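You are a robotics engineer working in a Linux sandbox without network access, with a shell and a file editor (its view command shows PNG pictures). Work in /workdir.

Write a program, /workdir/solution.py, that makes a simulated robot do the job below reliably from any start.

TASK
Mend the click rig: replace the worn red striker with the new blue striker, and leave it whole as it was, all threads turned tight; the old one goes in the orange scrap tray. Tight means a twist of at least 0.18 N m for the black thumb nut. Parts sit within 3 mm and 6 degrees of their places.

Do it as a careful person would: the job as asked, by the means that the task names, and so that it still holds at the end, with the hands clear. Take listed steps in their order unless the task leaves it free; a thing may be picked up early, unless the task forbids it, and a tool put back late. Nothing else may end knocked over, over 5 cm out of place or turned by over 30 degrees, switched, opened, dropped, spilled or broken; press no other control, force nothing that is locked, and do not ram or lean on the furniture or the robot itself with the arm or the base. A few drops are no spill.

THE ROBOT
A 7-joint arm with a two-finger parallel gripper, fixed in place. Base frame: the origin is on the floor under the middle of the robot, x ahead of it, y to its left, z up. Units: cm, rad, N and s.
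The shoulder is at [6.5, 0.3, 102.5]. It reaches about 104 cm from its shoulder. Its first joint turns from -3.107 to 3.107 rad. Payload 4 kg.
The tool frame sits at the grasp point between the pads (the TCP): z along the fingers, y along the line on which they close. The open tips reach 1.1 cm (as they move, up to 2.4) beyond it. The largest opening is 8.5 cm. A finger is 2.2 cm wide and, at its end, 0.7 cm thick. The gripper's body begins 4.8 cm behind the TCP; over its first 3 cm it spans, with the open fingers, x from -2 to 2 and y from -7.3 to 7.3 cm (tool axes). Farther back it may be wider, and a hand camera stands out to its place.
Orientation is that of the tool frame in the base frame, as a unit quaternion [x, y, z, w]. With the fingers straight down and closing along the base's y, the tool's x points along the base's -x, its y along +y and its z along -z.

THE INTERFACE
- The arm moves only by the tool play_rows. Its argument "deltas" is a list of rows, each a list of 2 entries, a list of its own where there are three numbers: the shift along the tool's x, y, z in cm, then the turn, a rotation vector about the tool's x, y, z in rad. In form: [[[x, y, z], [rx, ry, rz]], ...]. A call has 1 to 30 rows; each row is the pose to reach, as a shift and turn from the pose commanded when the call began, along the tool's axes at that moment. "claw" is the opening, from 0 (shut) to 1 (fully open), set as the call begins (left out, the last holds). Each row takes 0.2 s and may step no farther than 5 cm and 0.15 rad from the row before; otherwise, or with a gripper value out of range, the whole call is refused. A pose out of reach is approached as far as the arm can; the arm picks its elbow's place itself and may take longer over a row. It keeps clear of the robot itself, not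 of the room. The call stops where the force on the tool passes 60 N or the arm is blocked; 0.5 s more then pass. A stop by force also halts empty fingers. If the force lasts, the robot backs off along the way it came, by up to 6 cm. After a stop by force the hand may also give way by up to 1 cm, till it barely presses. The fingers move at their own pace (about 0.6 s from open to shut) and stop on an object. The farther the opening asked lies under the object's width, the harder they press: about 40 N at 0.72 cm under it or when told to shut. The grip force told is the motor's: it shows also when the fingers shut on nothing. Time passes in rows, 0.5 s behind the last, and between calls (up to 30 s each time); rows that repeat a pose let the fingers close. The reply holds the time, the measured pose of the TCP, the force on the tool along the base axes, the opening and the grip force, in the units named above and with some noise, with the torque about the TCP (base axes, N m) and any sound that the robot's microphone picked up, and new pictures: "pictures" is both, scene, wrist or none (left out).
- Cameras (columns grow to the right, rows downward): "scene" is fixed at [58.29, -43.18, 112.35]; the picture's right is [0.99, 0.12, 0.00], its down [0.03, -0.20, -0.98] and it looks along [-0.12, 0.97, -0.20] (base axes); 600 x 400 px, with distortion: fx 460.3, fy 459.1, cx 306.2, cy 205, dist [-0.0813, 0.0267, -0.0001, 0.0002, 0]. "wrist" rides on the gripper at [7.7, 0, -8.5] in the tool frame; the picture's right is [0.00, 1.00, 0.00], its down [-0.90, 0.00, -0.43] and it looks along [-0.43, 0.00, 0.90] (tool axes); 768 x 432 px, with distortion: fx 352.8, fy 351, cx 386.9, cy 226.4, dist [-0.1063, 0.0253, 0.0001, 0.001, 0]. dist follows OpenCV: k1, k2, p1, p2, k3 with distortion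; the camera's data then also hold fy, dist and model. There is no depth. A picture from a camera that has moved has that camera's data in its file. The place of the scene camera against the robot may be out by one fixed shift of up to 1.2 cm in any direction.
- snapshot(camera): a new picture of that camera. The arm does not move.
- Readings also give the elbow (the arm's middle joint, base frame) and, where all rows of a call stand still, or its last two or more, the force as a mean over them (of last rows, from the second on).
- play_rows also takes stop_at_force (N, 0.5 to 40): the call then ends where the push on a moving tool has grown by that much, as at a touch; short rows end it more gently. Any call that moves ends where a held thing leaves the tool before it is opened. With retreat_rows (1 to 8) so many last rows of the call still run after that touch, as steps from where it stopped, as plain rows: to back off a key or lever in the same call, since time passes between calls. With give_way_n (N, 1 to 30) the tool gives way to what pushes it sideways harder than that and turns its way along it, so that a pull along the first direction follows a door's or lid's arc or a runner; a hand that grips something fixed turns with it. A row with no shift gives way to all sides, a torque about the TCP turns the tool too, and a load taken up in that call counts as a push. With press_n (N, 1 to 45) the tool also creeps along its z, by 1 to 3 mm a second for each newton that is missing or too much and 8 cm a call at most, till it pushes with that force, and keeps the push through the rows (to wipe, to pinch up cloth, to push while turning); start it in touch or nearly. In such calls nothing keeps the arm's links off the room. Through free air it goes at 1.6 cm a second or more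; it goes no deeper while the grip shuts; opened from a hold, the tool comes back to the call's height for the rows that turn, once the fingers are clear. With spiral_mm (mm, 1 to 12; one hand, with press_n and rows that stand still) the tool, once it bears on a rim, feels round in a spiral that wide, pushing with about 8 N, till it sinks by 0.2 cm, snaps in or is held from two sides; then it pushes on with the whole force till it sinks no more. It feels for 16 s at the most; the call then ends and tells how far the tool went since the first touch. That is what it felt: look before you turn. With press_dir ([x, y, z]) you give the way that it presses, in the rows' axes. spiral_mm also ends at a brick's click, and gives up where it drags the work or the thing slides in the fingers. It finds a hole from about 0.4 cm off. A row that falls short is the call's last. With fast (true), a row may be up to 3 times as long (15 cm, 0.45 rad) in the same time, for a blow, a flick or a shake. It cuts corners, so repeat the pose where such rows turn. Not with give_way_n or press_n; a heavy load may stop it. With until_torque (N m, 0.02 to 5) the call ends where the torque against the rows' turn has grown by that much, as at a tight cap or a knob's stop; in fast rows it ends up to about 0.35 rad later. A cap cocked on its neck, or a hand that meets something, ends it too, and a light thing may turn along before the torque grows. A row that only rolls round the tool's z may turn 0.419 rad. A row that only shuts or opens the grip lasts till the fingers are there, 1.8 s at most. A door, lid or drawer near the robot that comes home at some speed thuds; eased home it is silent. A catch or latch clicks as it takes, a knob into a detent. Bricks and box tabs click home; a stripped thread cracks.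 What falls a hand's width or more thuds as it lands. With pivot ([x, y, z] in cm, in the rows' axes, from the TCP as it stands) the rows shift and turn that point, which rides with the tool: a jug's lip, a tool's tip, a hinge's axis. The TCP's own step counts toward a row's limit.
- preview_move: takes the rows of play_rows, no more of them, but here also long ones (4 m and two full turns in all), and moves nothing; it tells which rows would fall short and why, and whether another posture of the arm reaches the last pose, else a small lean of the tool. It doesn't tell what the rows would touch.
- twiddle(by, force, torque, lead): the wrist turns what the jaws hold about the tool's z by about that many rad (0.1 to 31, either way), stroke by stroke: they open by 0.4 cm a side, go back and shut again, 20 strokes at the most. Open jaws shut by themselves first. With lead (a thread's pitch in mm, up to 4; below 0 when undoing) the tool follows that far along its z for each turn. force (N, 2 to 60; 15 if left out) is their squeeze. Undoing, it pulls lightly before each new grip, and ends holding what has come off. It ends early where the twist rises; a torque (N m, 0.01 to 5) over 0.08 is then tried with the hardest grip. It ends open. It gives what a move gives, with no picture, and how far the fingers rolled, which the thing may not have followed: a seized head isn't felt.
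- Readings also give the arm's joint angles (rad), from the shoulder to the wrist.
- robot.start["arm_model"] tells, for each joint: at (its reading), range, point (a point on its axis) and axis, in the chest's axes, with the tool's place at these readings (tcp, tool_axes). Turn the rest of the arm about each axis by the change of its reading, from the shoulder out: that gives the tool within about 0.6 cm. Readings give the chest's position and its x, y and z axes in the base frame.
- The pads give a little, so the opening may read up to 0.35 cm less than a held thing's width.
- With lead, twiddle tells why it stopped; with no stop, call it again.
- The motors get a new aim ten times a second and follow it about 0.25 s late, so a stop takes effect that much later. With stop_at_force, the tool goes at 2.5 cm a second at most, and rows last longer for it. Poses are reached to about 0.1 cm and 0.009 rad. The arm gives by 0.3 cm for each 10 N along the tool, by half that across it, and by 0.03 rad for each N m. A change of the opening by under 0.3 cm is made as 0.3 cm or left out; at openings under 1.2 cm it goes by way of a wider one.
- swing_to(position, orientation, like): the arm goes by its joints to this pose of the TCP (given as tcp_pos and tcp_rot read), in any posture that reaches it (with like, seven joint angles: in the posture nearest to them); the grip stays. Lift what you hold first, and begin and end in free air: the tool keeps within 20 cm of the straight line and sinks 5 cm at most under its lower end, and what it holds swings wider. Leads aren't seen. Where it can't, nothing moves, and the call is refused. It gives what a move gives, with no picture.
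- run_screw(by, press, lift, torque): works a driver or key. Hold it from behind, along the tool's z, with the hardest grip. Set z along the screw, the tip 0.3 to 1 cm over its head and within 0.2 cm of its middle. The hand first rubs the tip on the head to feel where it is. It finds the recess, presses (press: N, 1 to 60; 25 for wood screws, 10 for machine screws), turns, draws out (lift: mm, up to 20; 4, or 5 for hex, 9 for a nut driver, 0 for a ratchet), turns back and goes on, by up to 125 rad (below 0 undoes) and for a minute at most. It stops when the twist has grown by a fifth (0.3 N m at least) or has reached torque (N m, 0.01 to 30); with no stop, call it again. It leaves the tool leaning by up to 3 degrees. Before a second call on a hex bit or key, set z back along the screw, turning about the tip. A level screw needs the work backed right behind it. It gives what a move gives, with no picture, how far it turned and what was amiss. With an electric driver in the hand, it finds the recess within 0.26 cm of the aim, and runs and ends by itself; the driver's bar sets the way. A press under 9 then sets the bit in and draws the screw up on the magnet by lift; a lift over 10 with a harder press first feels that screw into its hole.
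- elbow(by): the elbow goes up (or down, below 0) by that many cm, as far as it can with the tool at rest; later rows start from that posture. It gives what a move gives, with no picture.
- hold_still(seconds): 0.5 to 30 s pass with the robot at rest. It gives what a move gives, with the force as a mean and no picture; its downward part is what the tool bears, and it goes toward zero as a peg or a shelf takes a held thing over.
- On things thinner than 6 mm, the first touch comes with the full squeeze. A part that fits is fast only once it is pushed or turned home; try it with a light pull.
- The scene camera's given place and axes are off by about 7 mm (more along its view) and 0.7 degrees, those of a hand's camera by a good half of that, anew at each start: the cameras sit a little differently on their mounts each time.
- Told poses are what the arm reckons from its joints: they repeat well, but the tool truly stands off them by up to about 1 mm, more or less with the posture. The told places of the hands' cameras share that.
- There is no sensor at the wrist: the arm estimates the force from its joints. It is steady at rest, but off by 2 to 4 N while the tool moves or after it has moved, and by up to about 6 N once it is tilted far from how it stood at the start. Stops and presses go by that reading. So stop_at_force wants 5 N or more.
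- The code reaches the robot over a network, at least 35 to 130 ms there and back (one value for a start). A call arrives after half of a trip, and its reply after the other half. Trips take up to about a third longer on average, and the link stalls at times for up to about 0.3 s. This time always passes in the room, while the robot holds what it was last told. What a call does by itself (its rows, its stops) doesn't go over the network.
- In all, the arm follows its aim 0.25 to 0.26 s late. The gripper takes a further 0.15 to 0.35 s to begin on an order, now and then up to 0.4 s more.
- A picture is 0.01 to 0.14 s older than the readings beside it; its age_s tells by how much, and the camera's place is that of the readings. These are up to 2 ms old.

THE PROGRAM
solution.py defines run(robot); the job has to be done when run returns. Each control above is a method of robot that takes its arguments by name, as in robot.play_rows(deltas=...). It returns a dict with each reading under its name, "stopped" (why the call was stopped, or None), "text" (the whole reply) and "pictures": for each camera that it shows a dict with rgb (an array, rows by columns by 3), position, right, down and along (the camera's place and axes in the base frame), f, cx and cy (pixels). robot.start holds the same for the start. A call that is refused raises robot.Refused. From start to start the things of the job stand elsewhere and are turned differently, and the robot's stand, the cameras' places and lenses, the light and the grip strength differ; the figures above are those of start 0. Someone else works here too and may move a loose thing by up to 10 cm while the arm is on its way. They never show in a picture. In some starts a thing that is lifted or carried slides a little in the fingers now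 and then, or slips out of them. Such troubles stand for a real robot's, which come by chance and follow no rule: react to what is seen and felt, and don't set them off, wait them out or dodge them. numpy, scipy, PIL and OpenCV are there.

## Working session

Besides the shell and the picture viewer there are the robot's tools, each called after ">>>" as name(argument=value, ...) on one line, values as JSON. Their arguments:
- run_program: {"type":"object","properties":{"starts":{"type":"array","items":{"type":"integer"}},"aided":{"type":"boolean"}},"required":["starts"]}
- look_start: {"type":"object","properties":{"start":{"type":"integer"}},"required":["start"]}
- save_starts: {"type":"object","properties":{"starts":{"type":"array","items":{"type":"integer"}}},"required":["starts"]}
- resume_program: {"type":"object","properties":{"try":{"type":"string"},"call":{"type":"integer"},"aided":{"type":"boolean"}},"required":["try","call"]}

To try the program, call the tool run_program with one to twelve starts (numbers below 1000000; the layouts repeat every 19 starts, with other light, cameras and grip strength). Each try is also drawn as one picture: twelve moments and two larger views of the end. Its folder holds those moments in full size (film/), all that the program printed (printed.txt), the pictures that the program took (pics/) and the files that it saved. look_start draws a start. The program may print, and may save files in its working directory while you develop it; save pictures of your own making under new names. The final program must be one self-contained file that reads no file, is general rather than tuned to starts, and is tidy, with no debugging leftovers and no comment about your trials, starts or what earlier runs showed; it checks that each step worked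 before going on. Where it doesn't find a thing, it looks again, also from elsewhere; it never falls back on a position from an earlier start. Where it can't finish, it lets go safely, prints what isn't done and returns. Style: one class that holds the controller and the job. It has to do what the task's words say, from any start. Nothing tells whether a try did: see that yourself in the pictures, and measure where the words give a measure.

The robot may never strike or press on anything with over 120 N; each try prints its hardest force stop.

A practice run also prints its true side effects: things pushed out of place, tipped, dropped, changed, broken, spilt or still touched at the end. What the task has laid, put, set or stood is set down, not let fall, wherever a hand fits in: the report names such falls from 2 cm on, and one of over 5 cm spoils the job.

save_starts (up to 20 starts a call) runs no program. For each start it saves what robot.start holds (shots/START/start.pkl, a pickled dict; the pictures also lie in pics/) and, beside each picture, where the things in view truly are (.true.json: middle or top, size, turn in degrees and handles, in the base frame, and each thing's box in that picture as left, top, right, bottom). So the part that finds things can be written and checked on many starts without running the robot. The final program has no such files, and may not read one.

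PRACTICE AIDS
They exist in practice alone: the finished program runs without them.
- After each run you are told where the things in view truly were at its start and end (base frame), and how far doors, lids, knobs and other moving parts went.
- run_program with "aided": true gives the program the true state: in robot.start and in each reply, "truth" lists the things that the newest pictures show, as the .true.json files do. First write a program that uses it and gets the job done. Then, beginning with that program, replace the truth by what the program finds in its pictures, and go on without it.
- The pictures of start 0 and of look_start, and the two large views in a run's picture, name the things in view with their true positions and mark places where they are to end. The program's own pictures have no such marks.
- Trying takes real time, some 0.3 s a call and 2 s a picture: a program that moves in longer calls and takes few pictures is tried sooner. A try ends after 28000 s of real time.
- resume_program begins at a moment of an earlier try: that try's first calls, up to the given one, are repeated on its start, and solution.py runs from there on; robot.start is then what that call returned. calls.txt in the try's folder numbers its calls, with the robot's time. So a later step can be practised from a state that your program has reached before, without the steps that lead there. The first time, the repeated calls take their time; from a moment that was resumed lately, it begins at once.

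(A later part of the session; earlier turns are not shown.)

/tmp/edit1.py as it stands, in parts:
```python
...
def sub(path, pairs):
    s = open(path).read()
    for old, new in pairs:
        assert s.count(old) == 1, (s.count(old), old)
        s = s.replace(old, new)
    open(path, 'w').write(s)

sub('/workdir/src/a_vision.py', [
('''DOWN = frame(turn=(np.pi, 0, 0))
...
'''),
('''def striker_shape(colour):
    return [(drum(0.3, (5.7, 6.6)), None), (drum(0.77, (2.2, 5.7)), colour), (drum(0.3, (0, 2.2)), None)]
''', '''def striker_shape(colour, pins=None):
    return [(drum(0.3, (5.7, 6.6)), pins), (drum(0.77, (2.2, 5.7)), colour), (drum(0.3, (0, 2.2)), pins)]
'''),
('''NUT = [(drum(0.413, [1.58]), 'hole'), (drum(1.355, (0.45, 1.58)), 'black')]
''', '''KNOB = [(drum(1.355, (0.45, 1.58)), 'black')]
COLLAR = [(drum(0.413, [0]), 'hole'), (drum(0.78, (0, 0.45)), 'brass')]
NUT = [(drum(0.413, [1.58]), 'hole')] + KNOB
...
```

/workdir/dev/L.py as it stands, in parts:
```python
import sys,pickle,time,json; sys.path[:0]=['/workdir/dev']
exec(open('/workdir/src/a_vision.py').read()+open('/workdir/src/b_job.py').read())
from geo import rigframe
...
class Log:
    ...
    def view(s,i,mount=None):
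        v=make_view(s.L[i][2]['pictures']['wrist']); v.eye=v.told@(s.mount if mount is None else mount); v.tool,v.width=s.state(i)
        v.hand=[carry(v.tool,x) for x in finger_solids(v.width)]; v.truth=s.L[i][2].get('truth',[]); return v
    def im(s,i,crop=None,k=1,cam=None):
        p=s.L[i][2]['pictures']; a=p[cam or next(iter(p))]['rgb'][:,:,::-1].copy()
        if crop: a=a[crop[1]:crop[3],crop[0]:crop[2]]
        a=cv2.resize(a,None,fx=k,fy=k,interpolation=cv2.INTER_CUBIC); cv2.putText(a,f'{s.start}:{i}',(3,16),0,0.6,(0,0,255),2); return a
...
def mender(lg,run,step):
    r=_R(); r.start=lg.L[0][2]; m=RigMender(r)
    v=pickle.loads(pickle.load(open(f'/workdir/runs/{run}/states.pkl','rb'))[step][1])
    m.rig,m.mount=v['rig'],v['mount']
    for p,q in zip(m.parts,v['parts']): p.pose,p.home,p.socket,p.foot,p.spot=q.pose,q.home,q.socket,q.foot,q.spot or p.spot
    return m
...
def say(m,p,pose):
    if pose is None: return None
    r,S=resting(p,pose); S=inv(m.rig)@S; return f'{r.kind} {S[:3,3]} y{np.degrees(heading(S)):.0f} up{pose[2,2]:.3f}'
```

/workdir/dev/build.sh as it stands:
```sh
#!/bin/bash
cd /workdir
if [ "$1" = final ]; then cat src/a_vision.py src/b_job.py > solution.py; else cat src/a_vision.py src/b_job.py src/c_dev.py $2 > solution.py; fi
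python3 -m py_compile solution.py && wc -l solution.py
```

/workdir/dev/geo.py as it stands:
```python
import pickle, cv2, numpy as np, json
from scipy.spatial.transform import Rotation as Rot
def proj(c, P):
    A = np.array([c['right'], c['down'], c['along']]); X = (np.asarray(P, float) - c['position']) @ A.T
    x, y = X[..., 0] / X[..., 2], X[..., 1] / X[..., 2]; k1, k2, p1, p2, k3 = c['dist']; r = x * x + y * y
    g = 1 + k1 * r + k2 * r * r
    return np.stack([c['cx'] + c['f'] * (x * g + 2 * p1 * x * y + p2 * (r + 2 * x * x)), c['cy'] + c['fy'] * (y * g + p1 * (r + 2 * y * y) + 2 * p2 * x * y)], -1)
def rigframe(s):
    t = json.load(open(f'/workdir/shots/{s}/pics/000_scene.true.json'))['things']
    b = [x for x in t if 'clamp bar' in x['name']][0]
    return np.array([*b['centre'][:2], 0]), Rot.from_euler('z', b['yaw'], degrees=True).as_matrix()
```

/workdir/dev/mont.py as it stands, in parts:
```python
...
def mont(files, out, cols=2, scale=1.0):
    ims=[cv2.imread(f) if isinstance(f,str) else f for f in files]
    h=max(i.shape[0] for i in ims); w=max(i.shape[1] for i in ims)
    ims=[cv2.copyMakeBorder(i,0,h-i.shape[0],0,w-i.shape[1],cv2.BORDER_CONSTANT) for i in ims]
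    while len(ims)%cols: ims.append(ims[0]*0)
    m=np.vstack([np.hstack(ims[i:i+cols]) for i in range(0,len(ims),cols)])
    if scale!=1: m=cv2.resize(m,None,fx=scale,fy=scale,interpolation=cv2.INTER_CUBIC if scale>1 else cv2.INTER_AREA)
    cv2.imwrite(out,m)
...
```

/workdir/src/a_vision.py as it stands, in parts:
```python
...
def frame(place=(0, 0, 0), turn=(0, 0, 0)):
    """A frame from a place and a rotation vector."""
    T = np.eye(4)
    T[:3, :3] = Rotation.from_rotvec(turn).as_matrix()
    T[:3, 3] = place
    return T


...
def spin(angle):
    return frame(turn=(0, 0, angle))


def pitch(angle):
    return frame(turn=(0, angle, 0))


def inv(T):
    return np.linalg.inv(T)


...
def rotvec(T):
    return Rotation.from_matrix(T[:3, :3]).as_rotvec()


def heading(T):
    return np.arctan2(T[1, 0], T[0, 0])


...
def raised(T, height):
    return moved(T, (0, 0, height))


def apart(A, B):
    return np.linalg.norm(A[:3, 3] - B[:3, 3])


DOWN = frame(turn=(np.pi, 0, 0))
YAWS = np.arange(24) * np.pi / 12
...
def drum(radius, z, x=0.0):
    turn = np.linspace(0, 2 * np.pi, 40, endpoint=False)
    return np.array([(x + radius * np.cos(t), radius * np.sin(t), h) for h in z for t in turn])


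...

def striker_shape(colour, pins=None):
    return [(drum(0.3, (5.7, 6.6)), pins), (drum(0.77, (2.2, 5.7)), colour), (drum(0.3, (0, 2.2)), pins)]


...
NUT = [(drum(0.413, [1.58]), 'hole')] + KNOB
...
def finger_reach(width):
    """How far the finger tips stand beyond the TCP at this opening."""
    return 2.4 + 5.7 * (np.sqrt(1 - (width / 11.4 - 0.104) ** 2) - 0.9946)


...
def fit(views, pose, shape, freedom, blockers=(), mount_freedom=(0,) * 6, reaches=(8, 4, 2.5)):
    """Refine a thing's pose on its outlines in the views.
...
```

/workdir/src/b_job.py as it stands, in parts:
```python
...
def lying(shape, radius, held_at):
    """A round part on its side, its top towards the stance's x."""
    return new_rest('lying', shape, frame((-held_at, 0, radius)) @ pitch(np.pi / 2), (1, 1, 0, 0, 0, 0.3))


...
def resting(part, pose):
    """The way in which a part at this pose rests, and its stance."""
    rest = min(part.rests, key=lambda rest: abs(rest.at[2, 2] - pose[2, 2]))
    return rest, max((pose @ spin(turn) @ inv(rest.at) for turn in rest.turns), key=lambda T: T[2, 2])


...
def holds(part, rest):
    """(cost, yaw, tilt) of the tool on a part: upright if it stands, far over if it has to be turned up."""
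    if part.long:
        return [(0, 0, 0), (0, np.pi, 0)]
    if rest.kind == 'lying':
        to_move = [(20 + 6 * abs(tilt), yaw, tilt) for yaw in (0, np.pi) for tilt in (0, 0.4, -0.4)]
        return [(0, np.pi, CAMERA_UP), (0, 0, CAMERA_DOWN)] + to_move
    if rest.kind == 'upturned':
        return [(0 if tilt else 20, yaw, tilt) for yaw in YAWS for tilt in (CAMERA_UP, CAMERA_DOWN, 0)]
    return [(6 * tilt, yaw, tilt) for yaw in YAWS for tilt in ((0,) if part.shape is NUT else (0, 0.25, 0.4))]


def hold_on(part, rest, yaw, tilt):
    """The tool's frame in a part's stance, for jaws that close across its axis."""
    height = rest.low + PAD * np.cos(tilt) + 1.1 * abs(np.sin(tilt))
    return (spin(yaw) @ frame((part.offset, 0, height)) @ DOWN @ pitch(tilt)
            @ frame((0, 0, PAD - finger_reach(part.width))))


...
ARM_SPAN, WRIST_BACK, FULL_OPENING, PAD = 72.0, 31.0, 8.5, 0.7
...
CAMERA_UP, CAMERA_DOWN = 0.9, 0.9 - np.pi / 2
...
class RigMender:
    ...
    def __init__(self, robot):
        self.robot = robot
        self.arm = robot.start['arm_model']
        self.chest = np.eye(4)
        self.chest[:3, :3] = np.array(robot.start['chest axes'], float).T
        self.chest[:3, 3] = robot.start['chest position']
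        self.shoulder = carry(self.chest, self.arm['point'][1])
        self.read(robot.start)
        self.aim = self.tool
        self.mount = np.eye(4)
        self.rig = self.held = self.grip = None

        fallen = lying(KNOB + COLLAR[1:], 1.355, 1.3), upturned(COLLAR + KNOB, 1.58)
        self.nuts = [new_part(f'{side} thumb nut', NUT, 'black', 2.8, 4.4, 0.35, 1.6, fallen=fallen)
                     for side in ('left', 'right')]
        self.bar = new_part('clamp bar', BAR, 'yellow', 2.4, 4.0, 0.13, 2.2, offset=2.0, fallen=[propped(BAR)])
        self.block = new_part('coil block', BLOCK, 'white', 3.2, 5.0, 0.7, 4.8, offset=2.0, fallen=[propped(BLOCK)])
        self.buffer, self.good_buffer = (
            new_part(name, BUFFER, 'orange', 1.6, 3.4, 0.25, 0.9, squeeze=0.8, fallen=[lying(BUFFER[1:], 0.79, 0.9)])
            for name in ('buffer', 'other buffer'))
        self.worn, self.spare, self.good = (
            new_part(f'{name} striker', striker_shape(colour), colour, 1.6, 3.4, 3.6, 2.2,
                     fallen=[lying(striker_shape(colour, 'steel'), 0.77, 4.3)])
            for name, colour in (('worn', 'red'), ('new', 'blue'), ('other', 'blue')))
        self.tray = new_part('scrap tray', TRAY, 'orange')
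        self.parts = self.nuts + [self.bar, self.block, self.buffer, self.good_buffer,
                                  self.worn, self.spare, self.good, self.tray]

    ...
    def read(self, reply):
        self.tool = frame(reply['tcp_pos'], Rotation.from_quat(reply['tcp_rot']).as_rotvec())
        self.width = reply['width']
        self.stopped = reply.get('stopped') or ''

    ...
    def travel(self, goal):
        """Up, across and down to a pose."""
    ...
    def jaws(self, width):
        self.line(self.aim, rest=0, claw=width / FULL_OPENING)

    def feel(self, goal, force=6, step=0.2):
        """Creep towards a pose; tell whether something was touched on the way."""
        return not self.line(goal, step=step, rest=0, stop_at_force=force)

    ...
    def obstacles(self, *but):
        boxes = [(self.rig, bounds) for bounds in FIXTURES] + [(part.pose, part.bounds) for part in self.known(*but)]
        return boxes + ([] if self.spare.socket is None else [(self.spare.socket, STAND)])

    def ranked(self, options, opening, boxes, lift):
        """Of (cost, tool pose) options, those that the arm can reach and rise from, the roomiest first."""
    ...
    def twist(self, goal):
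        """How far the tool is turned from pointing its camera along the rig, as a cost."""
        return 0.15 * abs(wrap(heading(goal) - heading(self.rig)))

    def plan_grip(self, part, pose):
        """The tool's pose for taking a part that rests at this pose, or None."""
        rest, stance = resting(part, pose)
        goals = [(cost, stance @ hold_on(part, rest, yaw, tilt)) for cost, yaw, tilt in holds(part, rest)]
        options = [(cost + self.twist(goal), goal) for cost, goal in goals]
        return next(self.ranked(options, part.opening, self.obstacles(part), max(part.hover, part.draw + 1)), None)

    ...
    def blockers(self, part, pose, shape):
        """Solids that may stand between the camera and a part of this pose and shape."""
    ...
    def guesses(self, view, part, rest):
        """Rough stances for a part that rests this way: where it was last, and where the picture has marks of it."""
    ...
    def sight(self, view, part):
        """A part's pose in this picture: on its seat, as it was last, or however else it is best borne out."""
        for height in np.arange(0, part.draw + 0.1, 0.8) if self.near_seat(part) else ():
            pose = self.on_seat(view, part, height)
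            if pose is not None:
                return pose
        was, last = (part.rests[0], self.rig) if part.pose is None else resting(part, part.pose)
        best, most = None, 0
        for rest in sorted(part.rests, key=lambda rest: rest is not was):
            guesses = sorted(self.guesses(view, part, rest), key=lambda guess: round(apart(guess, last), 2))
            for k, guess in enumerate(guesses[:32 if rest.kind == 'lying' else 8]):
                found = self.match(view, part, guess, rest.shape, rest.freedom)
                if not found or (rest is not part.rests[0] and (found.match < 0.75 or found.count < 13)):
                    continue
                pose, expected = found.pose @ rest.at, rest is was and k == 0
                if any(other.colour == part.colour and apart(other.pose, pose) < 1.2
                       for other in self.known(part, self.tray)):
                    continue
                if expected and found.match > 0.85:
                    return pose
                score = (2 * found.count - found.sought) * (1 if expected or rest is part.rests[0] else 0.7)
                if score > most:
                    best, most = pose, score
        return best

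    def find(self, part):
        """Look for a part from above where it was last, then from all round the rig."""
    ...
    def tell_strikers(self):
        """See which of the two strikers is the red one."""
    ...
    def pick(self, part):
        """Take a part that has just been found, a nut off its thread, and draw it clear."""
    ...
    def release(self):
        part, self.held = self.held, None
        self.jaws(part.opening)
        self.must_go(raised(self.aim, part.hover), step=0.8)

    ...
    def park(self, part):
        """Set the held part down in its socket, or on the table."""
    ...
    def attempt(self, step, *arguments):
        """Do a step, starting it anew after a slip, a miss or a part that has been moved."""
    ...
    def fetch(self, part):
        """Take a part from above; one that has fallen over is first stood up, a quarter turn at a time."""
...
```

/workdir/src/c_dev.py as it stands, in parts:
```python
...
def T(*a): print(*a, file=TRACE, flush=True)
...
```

View /tmp/a.png

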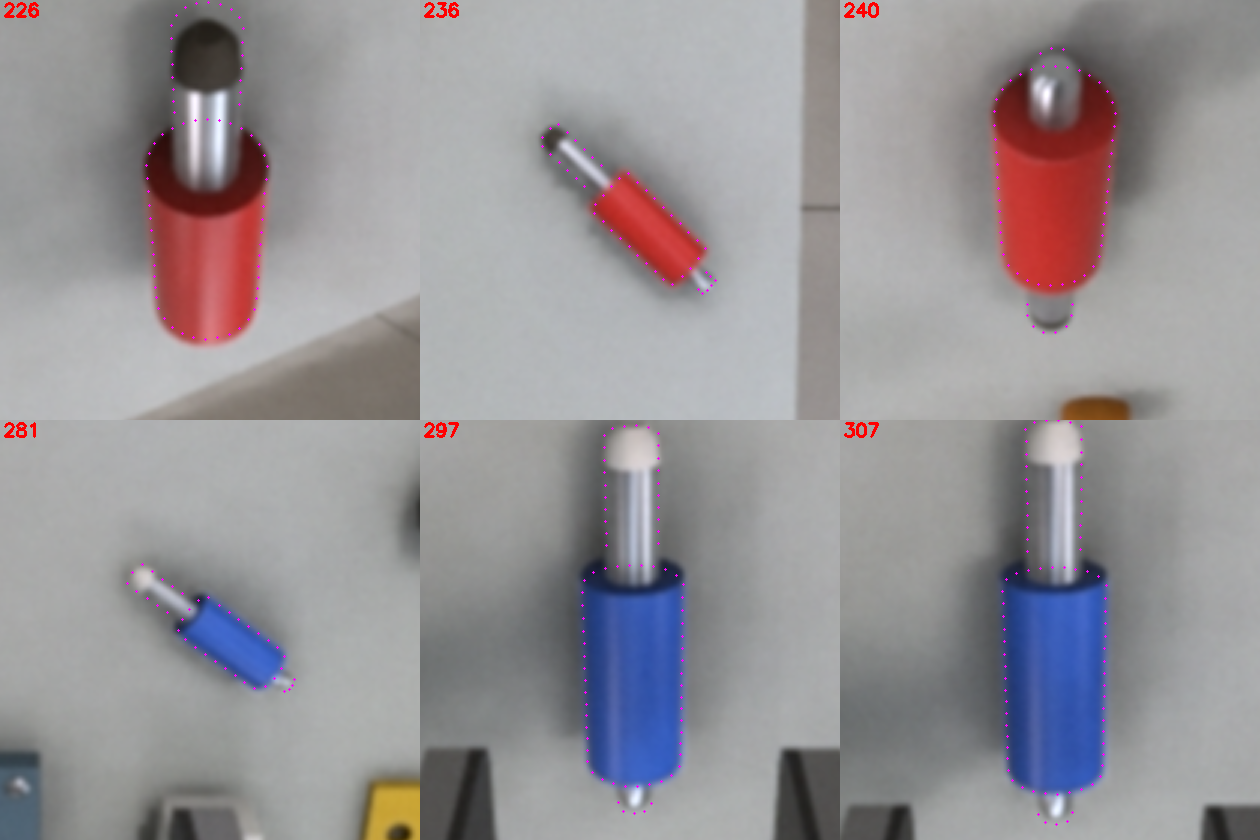

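```bash
cd /workdir && cat > /tmp/edit2.py <<'EOF'
exec(open('/tmp/edit1.py').read().split("sub('/workdir/src/a_vision.py'")[0])
sub('/workdir/src/a_vision.py', [
('''def striker_shape(colour, pins=None):
    return [(drum(0.3, (5.7, 6.6)), pins), (drum(0.77, (2.2, 5.7)), colour), (drum(0.3, (0, 2.2)), pins)]
''', '''def striker_shape(colour):
    return [(drum(0.3, (5.7, 6.6)), None), (drum(0.77, (2.2, 5.7)), colour), (drum(0.3, (0, 2.2)), None)]


def lying_striker_shape(colour):
    """With the long pin, which tells its ends apart."""
    return [(drum(0.37, (0.15, 2.35)), 'steel'), (drum(0.77, (2.35, 5.7)), colour)]
''')])
sub('/workdir/src/b_job.py', [
("lying(striker_shape(colour, 'steel'), 0.77, 4.3)", "lying(lying_striker_shape(colour), 0.77, 4.3)"),
('''    """(cost, yaw, tilt) of the tool on a part: upright if it stands, far over if it has to be turned up."""
    if part.long:
        return [(0, 0, 0), (0, np.pi, 0)]
    if rest.kind == 'lying':
        to_move = [(20 + 6 * abs(tilt), yaw, tilt) for yaw in (0, np.pi) for tilt in (0, 0.4, -0.4)]
        return [(0, np.pi, CAMERA_UP), (0, 0, CAMERA_DOWN)] + to_move
    if rest.kind == 'upturned':
        return [(0 if tilt else 20, yaw, tilt) for yaw in YAWS for tilt in (CAMERA_UP, CAMERA_DOWN, 0)]
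    return [(6 * tilt, yaw, tilt) for yaw in YAWS for tilt in ((0,) if part.shape is NUT else (0, 0.25, 0.4))]


def hold_on(part, rest, yaw, tilt):
''', '''    """(cost, yaw, tilt, offset) of the tool on a part.

    One that stands is taken from above. One that has fallen over is taken from far over, so that it
    can be turned up; where there is no room for that, it is taken from above and moved first.
    """
    if part.long:
        return [(0, yaw, 0, part.offset) for yaw in (0, np.pi)]
    if rest.kind == 'lying':
        return [(0, np.pi, CAMERA_UP, 0), (0, 0, CAMERA_DOWN, 0)] + [
            (20 + abs(tilt) + abs(offset) / 2, yaw, tilt, offset)
            for yaw, tilt, offset in product((0, np.pi), (0, 0.4, -0.4), (0, 0.6, -0.6))]
    if rest.kind == 'upturned':
        return [(0 if tilt else 20, yaw, tilt, 0) for yaw in YAWS for tilt in (CAMERA_UP, CAMERA_DOWN, 0)]
    return [(6 * tilt, yaw, tilt, 0) for yaw in YAWS for tilt in ((0,) if part.shape is NUT else (0, 0.25, 0.4))]


def hold_on(part, rest, yaw, tilt, offset):
'''),
('''    return (spin(yaw) @ frame((part.offset, 0, height)) @ DOWN @ pitch(tilt)
            @ frame((0, 0, PAD - finger_reach(part.width))))
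''', '''    pads = spin(yaw) @ frame((offset, 0, height)) @ DOWN @ pitch(tilt)
    return pads @ frame((0, 0, PAD - finger_reach(part.width)))
'''),
('''        goals = [(cost, stance @ hold_on(part, rest, yaw, tilt)) for cost, yaw, tilt in holds(part, rest)]
''', '''        goals = [(cost, stance @ hold_on(part, rest, *hold)) for cost, *hold in holds(part, rest)]
'''),
])
EOF
python3 /tmp/edit2.py && cat > dev/t9.py <<'EOF'
exec(open('/workdir/dev/L.py').read())
lg=Log('016_start313'); lg.L[0][2].setdefault('arm_model',None)
def scores(m,v,p):
    out={}
    rest=p.rests[1]
    for g in list(m.guesses(v,p,rest))[:32]:
        f=fit([v],g,rest.shape,rest.freedom,m.blockers(p,g,rest.shape),reaches=(12,6,3,2.5))
        if f.match>0.45:
            k=int(np.degrees(heading(inv(m.rig)@f.pose))//30*30); e=(2*f.count-f.sought,round(f.match,2))
            out[k]=max(out.get(k,e),e)
    return ' '.join(f'y{k}:s{a},m{b}' for k,(a,b) in sorted(out.items()))
for step,k,snaps in ((5,6,(210,214,218,222,226,236,240)),(7,7,(281,285,289,293,297,303,307,313,317))):
    m=mender(lg,'016_start313',step); p=m.parts[k]
    for i in snaps:
        v=lg.view(i); print(i,scores(m,v,p),'->',say(m,p,m.sight(v,p)))
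EOF
python3 dev/t9.py
```

```text
210 y-180:s1,m0.51 y-150:s15,m0.71 y30:s7,m0.6 -> None
214 y-180:s0,m0.5 y-150:s22,m0.84 y30:s7,m0.61 -> lying [-21.72 -19.64  -0.  ] y-132 up0.000
218 y-150:s24,m0.88 y30:s8,m0.62 -> lying [-21.69 -19.65  -0.  ] y-133 up0.000
222 y-150:s20,m0.83 y30:s3,m0.55 -> lying [-21.69 -19.73  -0.  ] y-144 up0.000
226 y-150:s60,m0.89 y30:s24,m0.69 -> lying [-21.86 -19.78   0.  ] y-135 up0.000
236 y-150:s28,m0.85 y30:s11,m0.64 -> lying [-21.7  -19.67  -0.  ] y-135 up0.000
240 y-150:s34,m0.77 y30:s16,m0.6 -> lying [-21.63 -19.64   0.  ] y-135 up0.000
281 y-150:s20,m0.78 y-120:s18,m0.75 y0:s1,m0.6 y30:s6,m0.58 y120:s3,m0.64 -> lying [ 16.4  -11.82  -0.  ] y-126 up0.000
285 y-150:s18,m0.78 y0:s2,m0.62 y30:s6,m0.59 y60:s3,m0.71 y120:s7,m0.77 -> lying [ 16.41 -11.8   -0.  ] y-125 up0.000
289 y-150:s20,m0.79 y-120:s20,m0.79 y30:s7,m0.61 y120:s4,m0.67 -> lying [ 16.33 -11.81  -0.  ] y-118 up0.000
293 y-150:s22,m0.82 y-120:s16,m0.74 y30:s5,m0.58 -> lying [ 16.42 -11.76  -0.  ] y-126 up0.000
297 y-150:s48,m0.82 y30:s5,m0.54 -> lying [ 16.35 -11.84   0.  ] y-126 up0.000
303 y-180:s2,m0.6 y-150:s28,m0.85 y-120:s11,m0.64 y-90:s8,m0.7 y30:s9,m0.62 y60:s0,m0.5 y120:s2,m0.58 y150:s4,m0.62 -> lying [ 16.39 -11.8   -0.  ] y-126 up0.000
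307 y-150:s53,m0.84 y30:s6,m0.54 -> lying [ 16.35 -11.83   0.  ] y-126 up0.000
313 y-150:s23,m0.81 y-120:s19,m0.76 y30:s14,m0.69 -> lying [ 16.42 -11.8   -0.  ] y-126 up0.000
317 y-150:s64,m0.9 y30:s0,m0.5 -> lying [ 16.34 -11.86   0.  ] y-126 up0.000
```

```bash
cd /workdir && sed -i 's/found.match < 0.75 or found.count < 13/found.match < 0.7 or found.count < 13/' src/b_job.py && cat > dev/x3.py <<'EOF'
def body(m,spy):
    def drop(part,x,y,h,tilt,yaw=0):
        m.attempt(m.take,part); T('>>> DROP',part.name)
        m.travel(m.rig@frame((x,y,h),(0,0,yaw))@DOWN@pitch(tilt)); m.held=None; m.jaws(part.opening)
        m.robot.hold_still(seconds=2)
    def safe(f,*a):
        try: m.attempt(f,*a)
        except RuntimeError as e: T('!!! GAVE UP',e)
    def stand(p): m.fetch(p); m.park(p)
    def overturn(p):
        for hold,turn in (((0,0.9,0),np.pi/2),((0,0.9,0),np.pi)):
            m.find(p); rest,S=resting(p,p.pose); low=SimpleNamespace(low=0.15)
            pg=m.plan_grip
            def plan(part,pose):
                rest,S=resting(part,pose)
                hs=[(y,t,0) for y in YAWS for t in (0.9,-0.67)] if rest.kind=='standing' else [(0,0.9,0),(np.pi,-0.67,0)]
                return next(m.ranked([(m.twist(g),g) for g in (S@hold_on(part,low,*h) for h in hs)],part.opening,m.obstacles(part),4),None)
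            m.plan_grip=plan; m.pick(p); m.plan_grip=pg
            rest=p.rests[1 if turn<2 else 2]; S=m.rig@frame((-26,-12,0.5))
            goals=[S@spin(y)@rest.at@spin(t)@inv(m.grip) for y in YAWS for t in (0,np.pi)]
            for g in m.ranked([(m.twist(g),g) for g in goals],p.opening,m.obstacles(p),4):
                if turn>2 or plan(p,raised(g,-0.5)@m.grip) is not None: break
            m.travel(raised(g,1.5)); m.feel(raised(g,-1.5)); m.release(); p.pose=raised(g,-0.5)@m.grip
        T('>>> OVERTURNED'); p.pose=m.rig@frame((-26,-12,5))
    m.nuts[0].spot=(-24,-11.5); m.nuts[1].spot=(18,-11.5); m.tell_strikers()
    safe(overturn,m.nuts[0]); safe(stand,m.nuts[0])
    safe(m.take_off,m.buffer); safe(m.scrap,m.worn)
    drop(m.spare,19,-8,9,0.6,1.0); safe(m.put_on,m.spare)
    safe(m.put_on,m.buffer); safe(m.put_on,m.block)
    drop(m.bar,3,-8.5,5.0,0,-0.45); safe(m.put_on,m.bar)
EOF
python3 dev/res.py 014_start313 6 dev/x3.py
```

```text
resume at call 133
```

>>> resume_program(try="014_start313", call=133, aided=true)

```text
start 313: the program ran to its end; ended at 1179 s after 343 calls; force stops 0; side effects: none; picture: runs/017_start313/film.png
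truly, at the start (base frame, cm): new blue striker middle [71.8, 17.3, 79.0], turned -45.0 degrees; blue striker middle [54.5, 28.9, 82.4], turned -45.0 degrees; orange buffer middle [52.3, 31.2, 85.5], turned -45.0 degrees; orange buffer middle [54.5, 28.9, 85.5], turned -45.0 degrees; white coil block middle [53.4, 30.1, 87.7], turned -45.0 degrees; yellow clamp bar middle [53.4, 30.1, 89.3], turned -45.0 degrees; black thumb nut middle [47.2, 36.3, 90.4], turned -45.0 degrees; black thumb nut middle [59.6, 23.8, 90.4], turned -45.0 degrees; worn red striker middle [52.3, 31.2, 82.4], turned -45.0 degrees; orange scrap tray top [37.8, 51.3, 75.4], turned -45.0 degrees
truly, at the end (base frame, cm): new blue striker middle [52.3, 31.2, 82.4], turned -86.0 degrees; blue striker middle [54.5, 28.9, 82.4], turned -45.0 degrees; orange buffer middle [52.3, 31.2, 85.5], turned -45.0 degrees; orange buffer middle [54.5, 28.9, 85.5], turned -45.0 degrees; white coil block middle [53.5, 30.1, 87.7], turned -45.0 degrees; yellow clamp bar middle [53.5, 30.0, 89.3], turned -45.0 degrees; black thumb nut middle [28.3, 38.9, 75.8], turned 118.0 degrees; worn red striker middle [36.9, 51.4, 76.2], turned -93.0 degrees; orange scrap tray top [37.9, 51.3, 75.4], turned -45.0 degrees; yellow speed button middle [55.8, 32.4, 79.6], slid to -0.0 (shut 0.0, open 0.1); left mouse button middle [55.9, 30.0, 78.9], turned to -0.0 degrees (shut 0.0, open 1.0); right mouse button middle [53.3, 32.5, 78.9], turned to -0.0 degrees (shut 0.0, open 1.0); frosted light guide middle [57.2, 33.9, 79.0], turned -45.0 degrees; yellow thumb button middle [57.8, 30.1, 78.4], slid to -0.0 (shut 0.0, open 0.1); finished mouse middle [56.5, 33.1, 78.1], turned -45.0 degrees; white palm cover middle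 [59.2, 35.9, 78.6], turned -45.0 degrees
truly, parts that move: left mouse button turns from 0 (shut) to 1 (open) degrees: -0 at the start, -0 to -0 on the way, -0 at the end; right mouse button turns from 0 (shut) to 1 (open) degrees: -0 at the start, -0 to -0 on the way, -0 at the end; yellow speed button slides from 0 (shut) to 1 (open) mm: -0 at the start, -0 to -0 on the way, -0 at the end; yellow thumb button slides from 0 (shut) to 1 (open) mm: -0 at the start, -0 to -0 on the way, -0 at the end; scroll wheel turns from 0 (shut) to 360 (open) degrees: -0 at the start, -0 to -0 on the way, -0 at the end
trying again: the left thumb nut slipped out of the fingers
```

```bash
cd /workdir; grep -v "fit m" runs/017_start313/trace.txt | grep -E "sight|!!!|>>>|=== |grip|heard|Trace|Error" | cut -c1-130 | sed 's/  */ /g' | head -90
```

```text
=== step 0 overturn left thumb nut call 3
 sight left thumb nut standing [ 18.01 -11.52 0. ] y-0.0 up1.000 err [ 0.1 -0.04 -0.08] tilt 0
 sight left thumb nut standing [ 17.89 -11.5 0. ] y-0.0 up1.000 err [-0.02 -0.02 -0.08] tilt 0
 sight left thumb nut lying [-26.11 -11.92 0. ] y179.8 up0.000 err [ 0.12 -0.03 -0.01] tilt 90
 sight left thumb nut lying [-26.07 -11.93 0. ] y-179.1 up0.000 err [ 0.16 -0.03 -0.01] tilt 90
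>>> OVERTURNED
=== step 1 stand left thumb nut call 38
 sight left thumb nut standing [-25.99 -12.13 0. ] y-0.0 up1.000 err [ 0.15 0.04 -0.08] tilt 180
 sight left thumb nut upturned [-26.06 -12.13 0. ] y-0.0 up-1.000 err [ 0.08 0.05 -0.06] tilt 180
 sight left thumb nut upturned [-26.14 -12.12 0. ] y-0.0 up-1.000 err [ 0. 0.05 -0.06] tilt 180
 grip False [-0.07 0.01 1.54] p-141.6 err [ 0.07 -0.03 -0.11] tilt 90
 sight left thumb nut lying [-24.01 -11.32 0. ] y1.3 up0.000 err [ 0.12 0.07 -0.01] tilt 90
 sight left thumb nut lying [-24.01 -11.34 0. ] y-0.1 up0.000 err [ 0.13 0.05 -0.01] tilt 90
[83] play_ t=767.3 [-25.37 -11.57 14.26] y-0.0 w=0.0 Fz=2.3 heard: thud | stopped in row 5: the held thing left the tool; the co
!!! park: the left thumb nut slipped out of the fingers
 sight left thumb nut standing [-32.22 -10.82 0. ] y-0.2 up1.000 err [ 0.07 0.03 -0.08] tilt 0
 sight left thumb nut standing [-32.28 -10.82 0. ] y-0.2 up1.000 err [ 0.01 0.02 -0.08] tilt 0
 grip True [ 0.03 -0.07 2.73] p0.1 err [ 0.09 -0.03 -0.1 ] tilt 0
=== step 2 take_off buffer call 108
 sight buffer standing [-1.6 0. 9.8] y0.0 up1.000 err [ 0.09 -0.02 -0.06] tilt 0
 sight buffer standing [-1.6 0. 9.8] y0.0 up1.000 err [ 0.09 -0.02 -0.06] tilt 0
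 grip True [-0.04 -0.04 2.67] p0.1 err [ 0.06 -0.03 -0.08] tilt 1
=== step 3 scrap worn striker call 131
 sight worn striker standing [-1.6 0. 4.1] y0.0 up1.000 err [ 0.09 -0.02 -0.06] tilt 0
 sight worn striker standing [-1.6 0. 4.1] y0.0 up1.000 err [ 0.09 -0.02 -0.06] tilt 0
 sight scrap tray standing [-26.08 4.09 0. ] y0.0 up1.000 err [ 0.08 0.14 -0.05] tilt 0
 grip True [ 0.04 -0.04 6.03] p0.1 err [0.08 0.04 0.05] tilt 0
 sight scrap tray standing [-26.09 4.12 0. ] y-0.0 up1.000 err [ 0. 0.11 -0.05] tilt 0
=== step 4 take new striker call 160
 sight new striker standing [21.94 4.02 0.7 ] y-0.0 up1.000 err [ 0.02 0.01 -0.06] tilt 0
 sight new striker standing [21.98 3.98 0.7 ] y-0.0 up1.000 err [ 0.06 -0.03 -0.06] tilt 0
>>> DROP new striker
=== step 5 put_on new striker call 176
 sight new striker lying [ 16.67 -12.11 -0. ] y-122.1 up0.000 err [ 0.07 -0. -0.09] tilt 90
 sight new striker lying [ 16.61 -12.17 0. ] y-122.2 up0.000 err [ 0.01 -0.06 -0.09] tilt 90
 grip True [ 4.17 -0.04 1.77] p92.1 err [-0.06 0.01 -0.16] tilt 90
 sight new striker lying [-17.78 -18.38 0. ] y-179.5 up0.000 err [ 0.15 0.02 -0.09] tilt 90
 sight new striker lying [-17.68 -18.4 0. ] y-179.6 up0.000 err [ 0.25 -0.01 -0.09] tilt 90
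 grip True [ 1.86 -0.02 5.51] p38.4 err [-0.11 0.08 0.04] tilt 1
 grip True [ 1.86 -0.02 5.51] p38.4 err [-0.11 0.05 0.02] tilt 1
 grip True [ 1.85 -0.03 5.51] p38.4 err [-0.06 0.03 -0.06] tilt 2
 grip True [ 1.86 -0.02 5.51] p38.4 err [-0.02 0.05 -0.01] tilt 4
 sight new striker standing [21.95 4.02 0.7 ] y150.1 up1.000 err [ 0.03 0. -0.06] tilt 0
 sight new striker standing [21.98 4.01 0.7 ] y150.1 up1.000 err [ 0.06 -0.01 -0.06] tilt 0
 grip True [-0.01 -0. 6.01] p-0.1 err [ 0.11 -0.04 0.04] tilt 0
 grip True [-0.01 -0. 6.01] p-0.1 err [ 0.07 -0.04 -0.05] tilt 0
=== step 6 put_on buffer call 251
 sight buffer standing [-15. -11.49 0. ] y-0.0 up1.000 err [ 0.04 0.04 -0.06] tilt 0
 sight buffer standing [-15.01 -11.49 0. ] y-0.0 up1.000 err [ 0.03 0.03 -0.06] tilt 0
 grip True [ 0.02 -0.03 2.68] p-0.1 err [ 0.04 0. -0.12] tilt 0
 grip True [ 0.02 -0.03 2.68] p-0.1 err [ 0.05 -0.01 -0.11] tilt 0
=== step 7 put_on coil block call 273
 sight coil block standing [ 0.08 -11.41 0. ] y0.1 up1.000 err [ 0.13 -0.05 -0.06] tilt 0
 sight coil block standing [ 0.03 -11.41 0. ] y0.1 up1.000 err [ 0.08 -0.05 -0.06] tilt 0
 grip True [-2. -0.02 3. ] p-0.1 err [-0.01 0.01 -0.04] tilt 0
 grip True [-2.01 -0.02 3. ] p-0.1 err [ 0.02 -0. -0.05] tilt 0
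 grip True [-1.98 -0.01 3. ] p-0.1 err [ 0.1 -0.05 -0.04] tilt 0
=== step 8 take clamp bar call 297
 sight clamp bar standing [ 0.03 -18.46 0. ] y-0.0 up1.000 err [ 0.07 -0.03 -0.06] tilt 0
 sight clamp bar standing [ 0.01 -18.49 0. ] y-0.0 up1.000 err [ 0.04 -0.06 -0.06] tilt 0
 grip True [-2.04 -0.03 2.53] p-0.1 err [-0. -0.02 -0.07] tilt 0
>>> DROP clamp bar
=== step 9 put_on clamp bar call 315
 sight clamp bar standing [ 1. -7.95 0. ] y-24.4 up1.000 err [ 0.06 -0.13 -0.96] tilt 9
 sight clamp bar standing [ 1.07 -7.8 0.84] y-24.9 up0.992 err [ 0.13 -0.02 -0.13] tilt 9
 sight clamp bar standing [ 1.06 -7.79 0.85] y-25.0 up0.992 err [ 0.12 -0. -0.12] tilt 9
 grip True [-2.04 -0.03 2.52] p0.1 err [ 0.08 -0.06 -0.09] tilt 9
 grip True [-2.05 -0.05 2.52] p0.1 err [ 0.09 0.05 -0.03] tilt 1
 grip True [-2.04 -0.01 2.52] p0.1 err [ 0.04 -0.04 -0.06] tilt 1
```

```bash
cd /workdir && awk '/^\[5[0-9]\]/,/^\[84\]/' runs/017_start313/trace.txt | grep -E "^\[|grip" | sed 's/  */ /g' | cut -c1-110 | sed -n '1,40p' | grep -v "hold_" ; cat > /tmp/v.py <<'EOF'
exec(open('/workdir/dev/L.py').read())
lg=Log('017_start313'); sn=[i for i in lg.snaps if 52<i<84]; print(sn)
mont([lg.im(i,(290,150,490,350),2) for i in sn[-5:] if i!=sn[-3]],'/tmp/a.png',4)
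EOF
python3 /tmp/v.py
```

```text
[50] snap wrist
[51] play_ t=711.9 [-25.06 -12.1 5.4 ] y-0.4 w=4.4 Fz=3.9 
[52] play_ t=714.3 [-25.13 -12.11 2.74] y-0.4 w=4.4 Fz=3.6 stop_at_force=10.00 
[53] play_ t=716.1 [-25.13 -12.11 2.76] y-0.2 w=2.59 Fz=3.7 claw=0.00 
[54] play_ t=717.5 [-25.11 -12.15 3.66] y-0.2 w=2.59 Fz=4.9 stop_at_force=20.00 
[55] play_ t=719.7 [-25.12 -12.13 22.73] y-0.2 w=2.59 Fz=3.8 
[56] swing t=725.9 [-26.5 -11.48 22.67] y-0.1 w=2.59 Fz=-0.4 
[58] snap wrist
[59] swing t=728.0 [-26.46 -11.48 22.69] y-0.0 w=2.59 Fz=0.0 
[60] play_ t=730.5 [-26.46 -11.49 5.86] y-0.0 w=2.59 Fz=-0.1 
[61] snap wrist
 grip False [-0.07 0.01 1.54] p-141.6 err [ 0.07 -0.03 -0.11] tilt 90
[62] play_ t=732.5 [-26.44 -11.5 3.85] y-0.0 w=2.59 Fz=-0.3 stop_at_force=10.00 
[63] play_ t=735.3 [-26.51 -11.44 2.35] y-0.0 w=2.59 Fz=1.3 stop_at_force=6.00 stopped in row 11 TOUCH
[64] play_ t=736.4 [-26.51 -11.44 2.35] y-0.0 w=4.4 Fz=0.7 claw=0.52 
[65] play_ t=738.1 [-26.46 -11.48 5.87] y-0.0 w=4.4 Fz=0.9 
[66] play_ t=739.9 [-26.51 -11.47 22.75] y0.2 w=4.4 Fz=1.0 
[67] swing t=742.4 [-23.31 -11.48 23.96] y-0.2 w=4.4 Fz=3.1 
[69] snap wrist
[70] play_ t=744.4 [-23.31 -11.49 23.95] y-0.2 w=4.4 Fz=3.1 claw=0.52 
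[71] swing t=747.5 [-22.97 -11.31 22.69] y1.2 w=4.4 Fz=4.9 
[72] play_ t=750.1 [-22.99 -11.29 6.18] y1.3 w=4.4 Fz=1.6 
[73] snap wrist
[74] play_ t=751.4 [-22.97 -11.37 5.41] y0.1 w=4.4 Fz=3.7 
[75] play_ t=753.8 [-23. -11.37 2.72] y0.1 w=4.4 Fz=5.5 stop_at_force=10.00 
[76] play_ t=754.9 [-22.99 -11.37 2.71] y0.1 w=2.59 Fz=5.6 claw=0.00 
[77] play_ t=756.3 [-22.94 -11.36 3.65] y0.1 w=2.59 Fz=4.5 stop_at_force=20.00 
[78] play_ t=758.3 [-22.9 -11.39 22.74] y0.2 w=2.59 Fz=5.0 
[79] swing t=764.1 [-25.33 -11.56 22.64] y-0.0 w=2.59 Fz=-0.4 
[81] snap wrist
[82] swing t=766.0 [-25.37 -11.51 22.7 ] y-0.0 w=2.59 Fz=0.0 
[83] play_ t=767.3 [-25.37 -11.57 14.26] y-0.0 w=0.0 Fz=2.3 heard: thud | stopped in row 5: the held thing lef
[84] play_ t=768.7 [-25.39 -11.58 14.27] y-0.0 w=3.4 Fz=2.8 claw=0.40 
[58, 61, 69, 73, 81]
```

View /tmp/a.png

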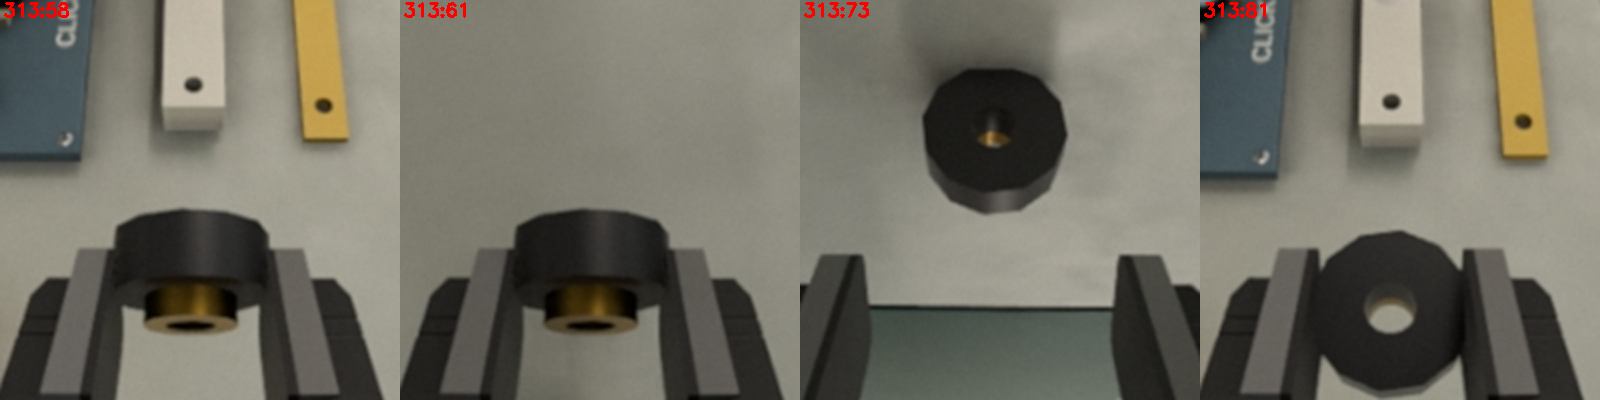

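```bash
cd /workdir && cat > dev/x4.py <<'EOF'

_instrument = instrument
def instrument(spy, m):
    _instrument(spy, m)
    rng = np.random.default_rng(int(spy.start['pictures']['scene']['rgb'].astype(np.int64).sum()))
    steps = rng.choice([1, 2, 3, 4, 6, 7, 8, 9, 10, 11, 12, 13], 3, replace=False, p=np.array([2, 2, 1, 2, 2, 2, 3, 2, 1, 2, 1, 1]) / 21)
    left = {int(k): rng.uniform(3, 45) for k in steps}; T('DROPS', left)
    def hook(name):
        f = getattr(m, name)
        def g(goal, *a, **k):
            step = len(spy.states) - 1
            if m.held is not None and step in left:
                d = apart(goal, m.aim)
                if d > left[step]:
                    way = inv(m.aim) @ goal; share = left.pop(step) / d
                    f(m.aim @ frame(way[:3, 3] * share, rotvec(way) * share), *a, **k)
                    T('>>> DROP', m.held.name, (inv(m.rig) @ m.held.pose)[:3, 3])
                    spy.play_rows(deltas=[[[0, 0, 0], [0, 0, 0]]], claw=(m.width + 0.5) / 8.5)
                    m.jaws(0)
                else:
                    left[step] -= d
            return f(goal, *a, **k)
        setattr(m, name, g)
    hook('line'); hook('swing')
EOF
cp -r src dev/src_018; dev/build.sh dev dev/x4.py
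```

```text
1333 solution.py
```

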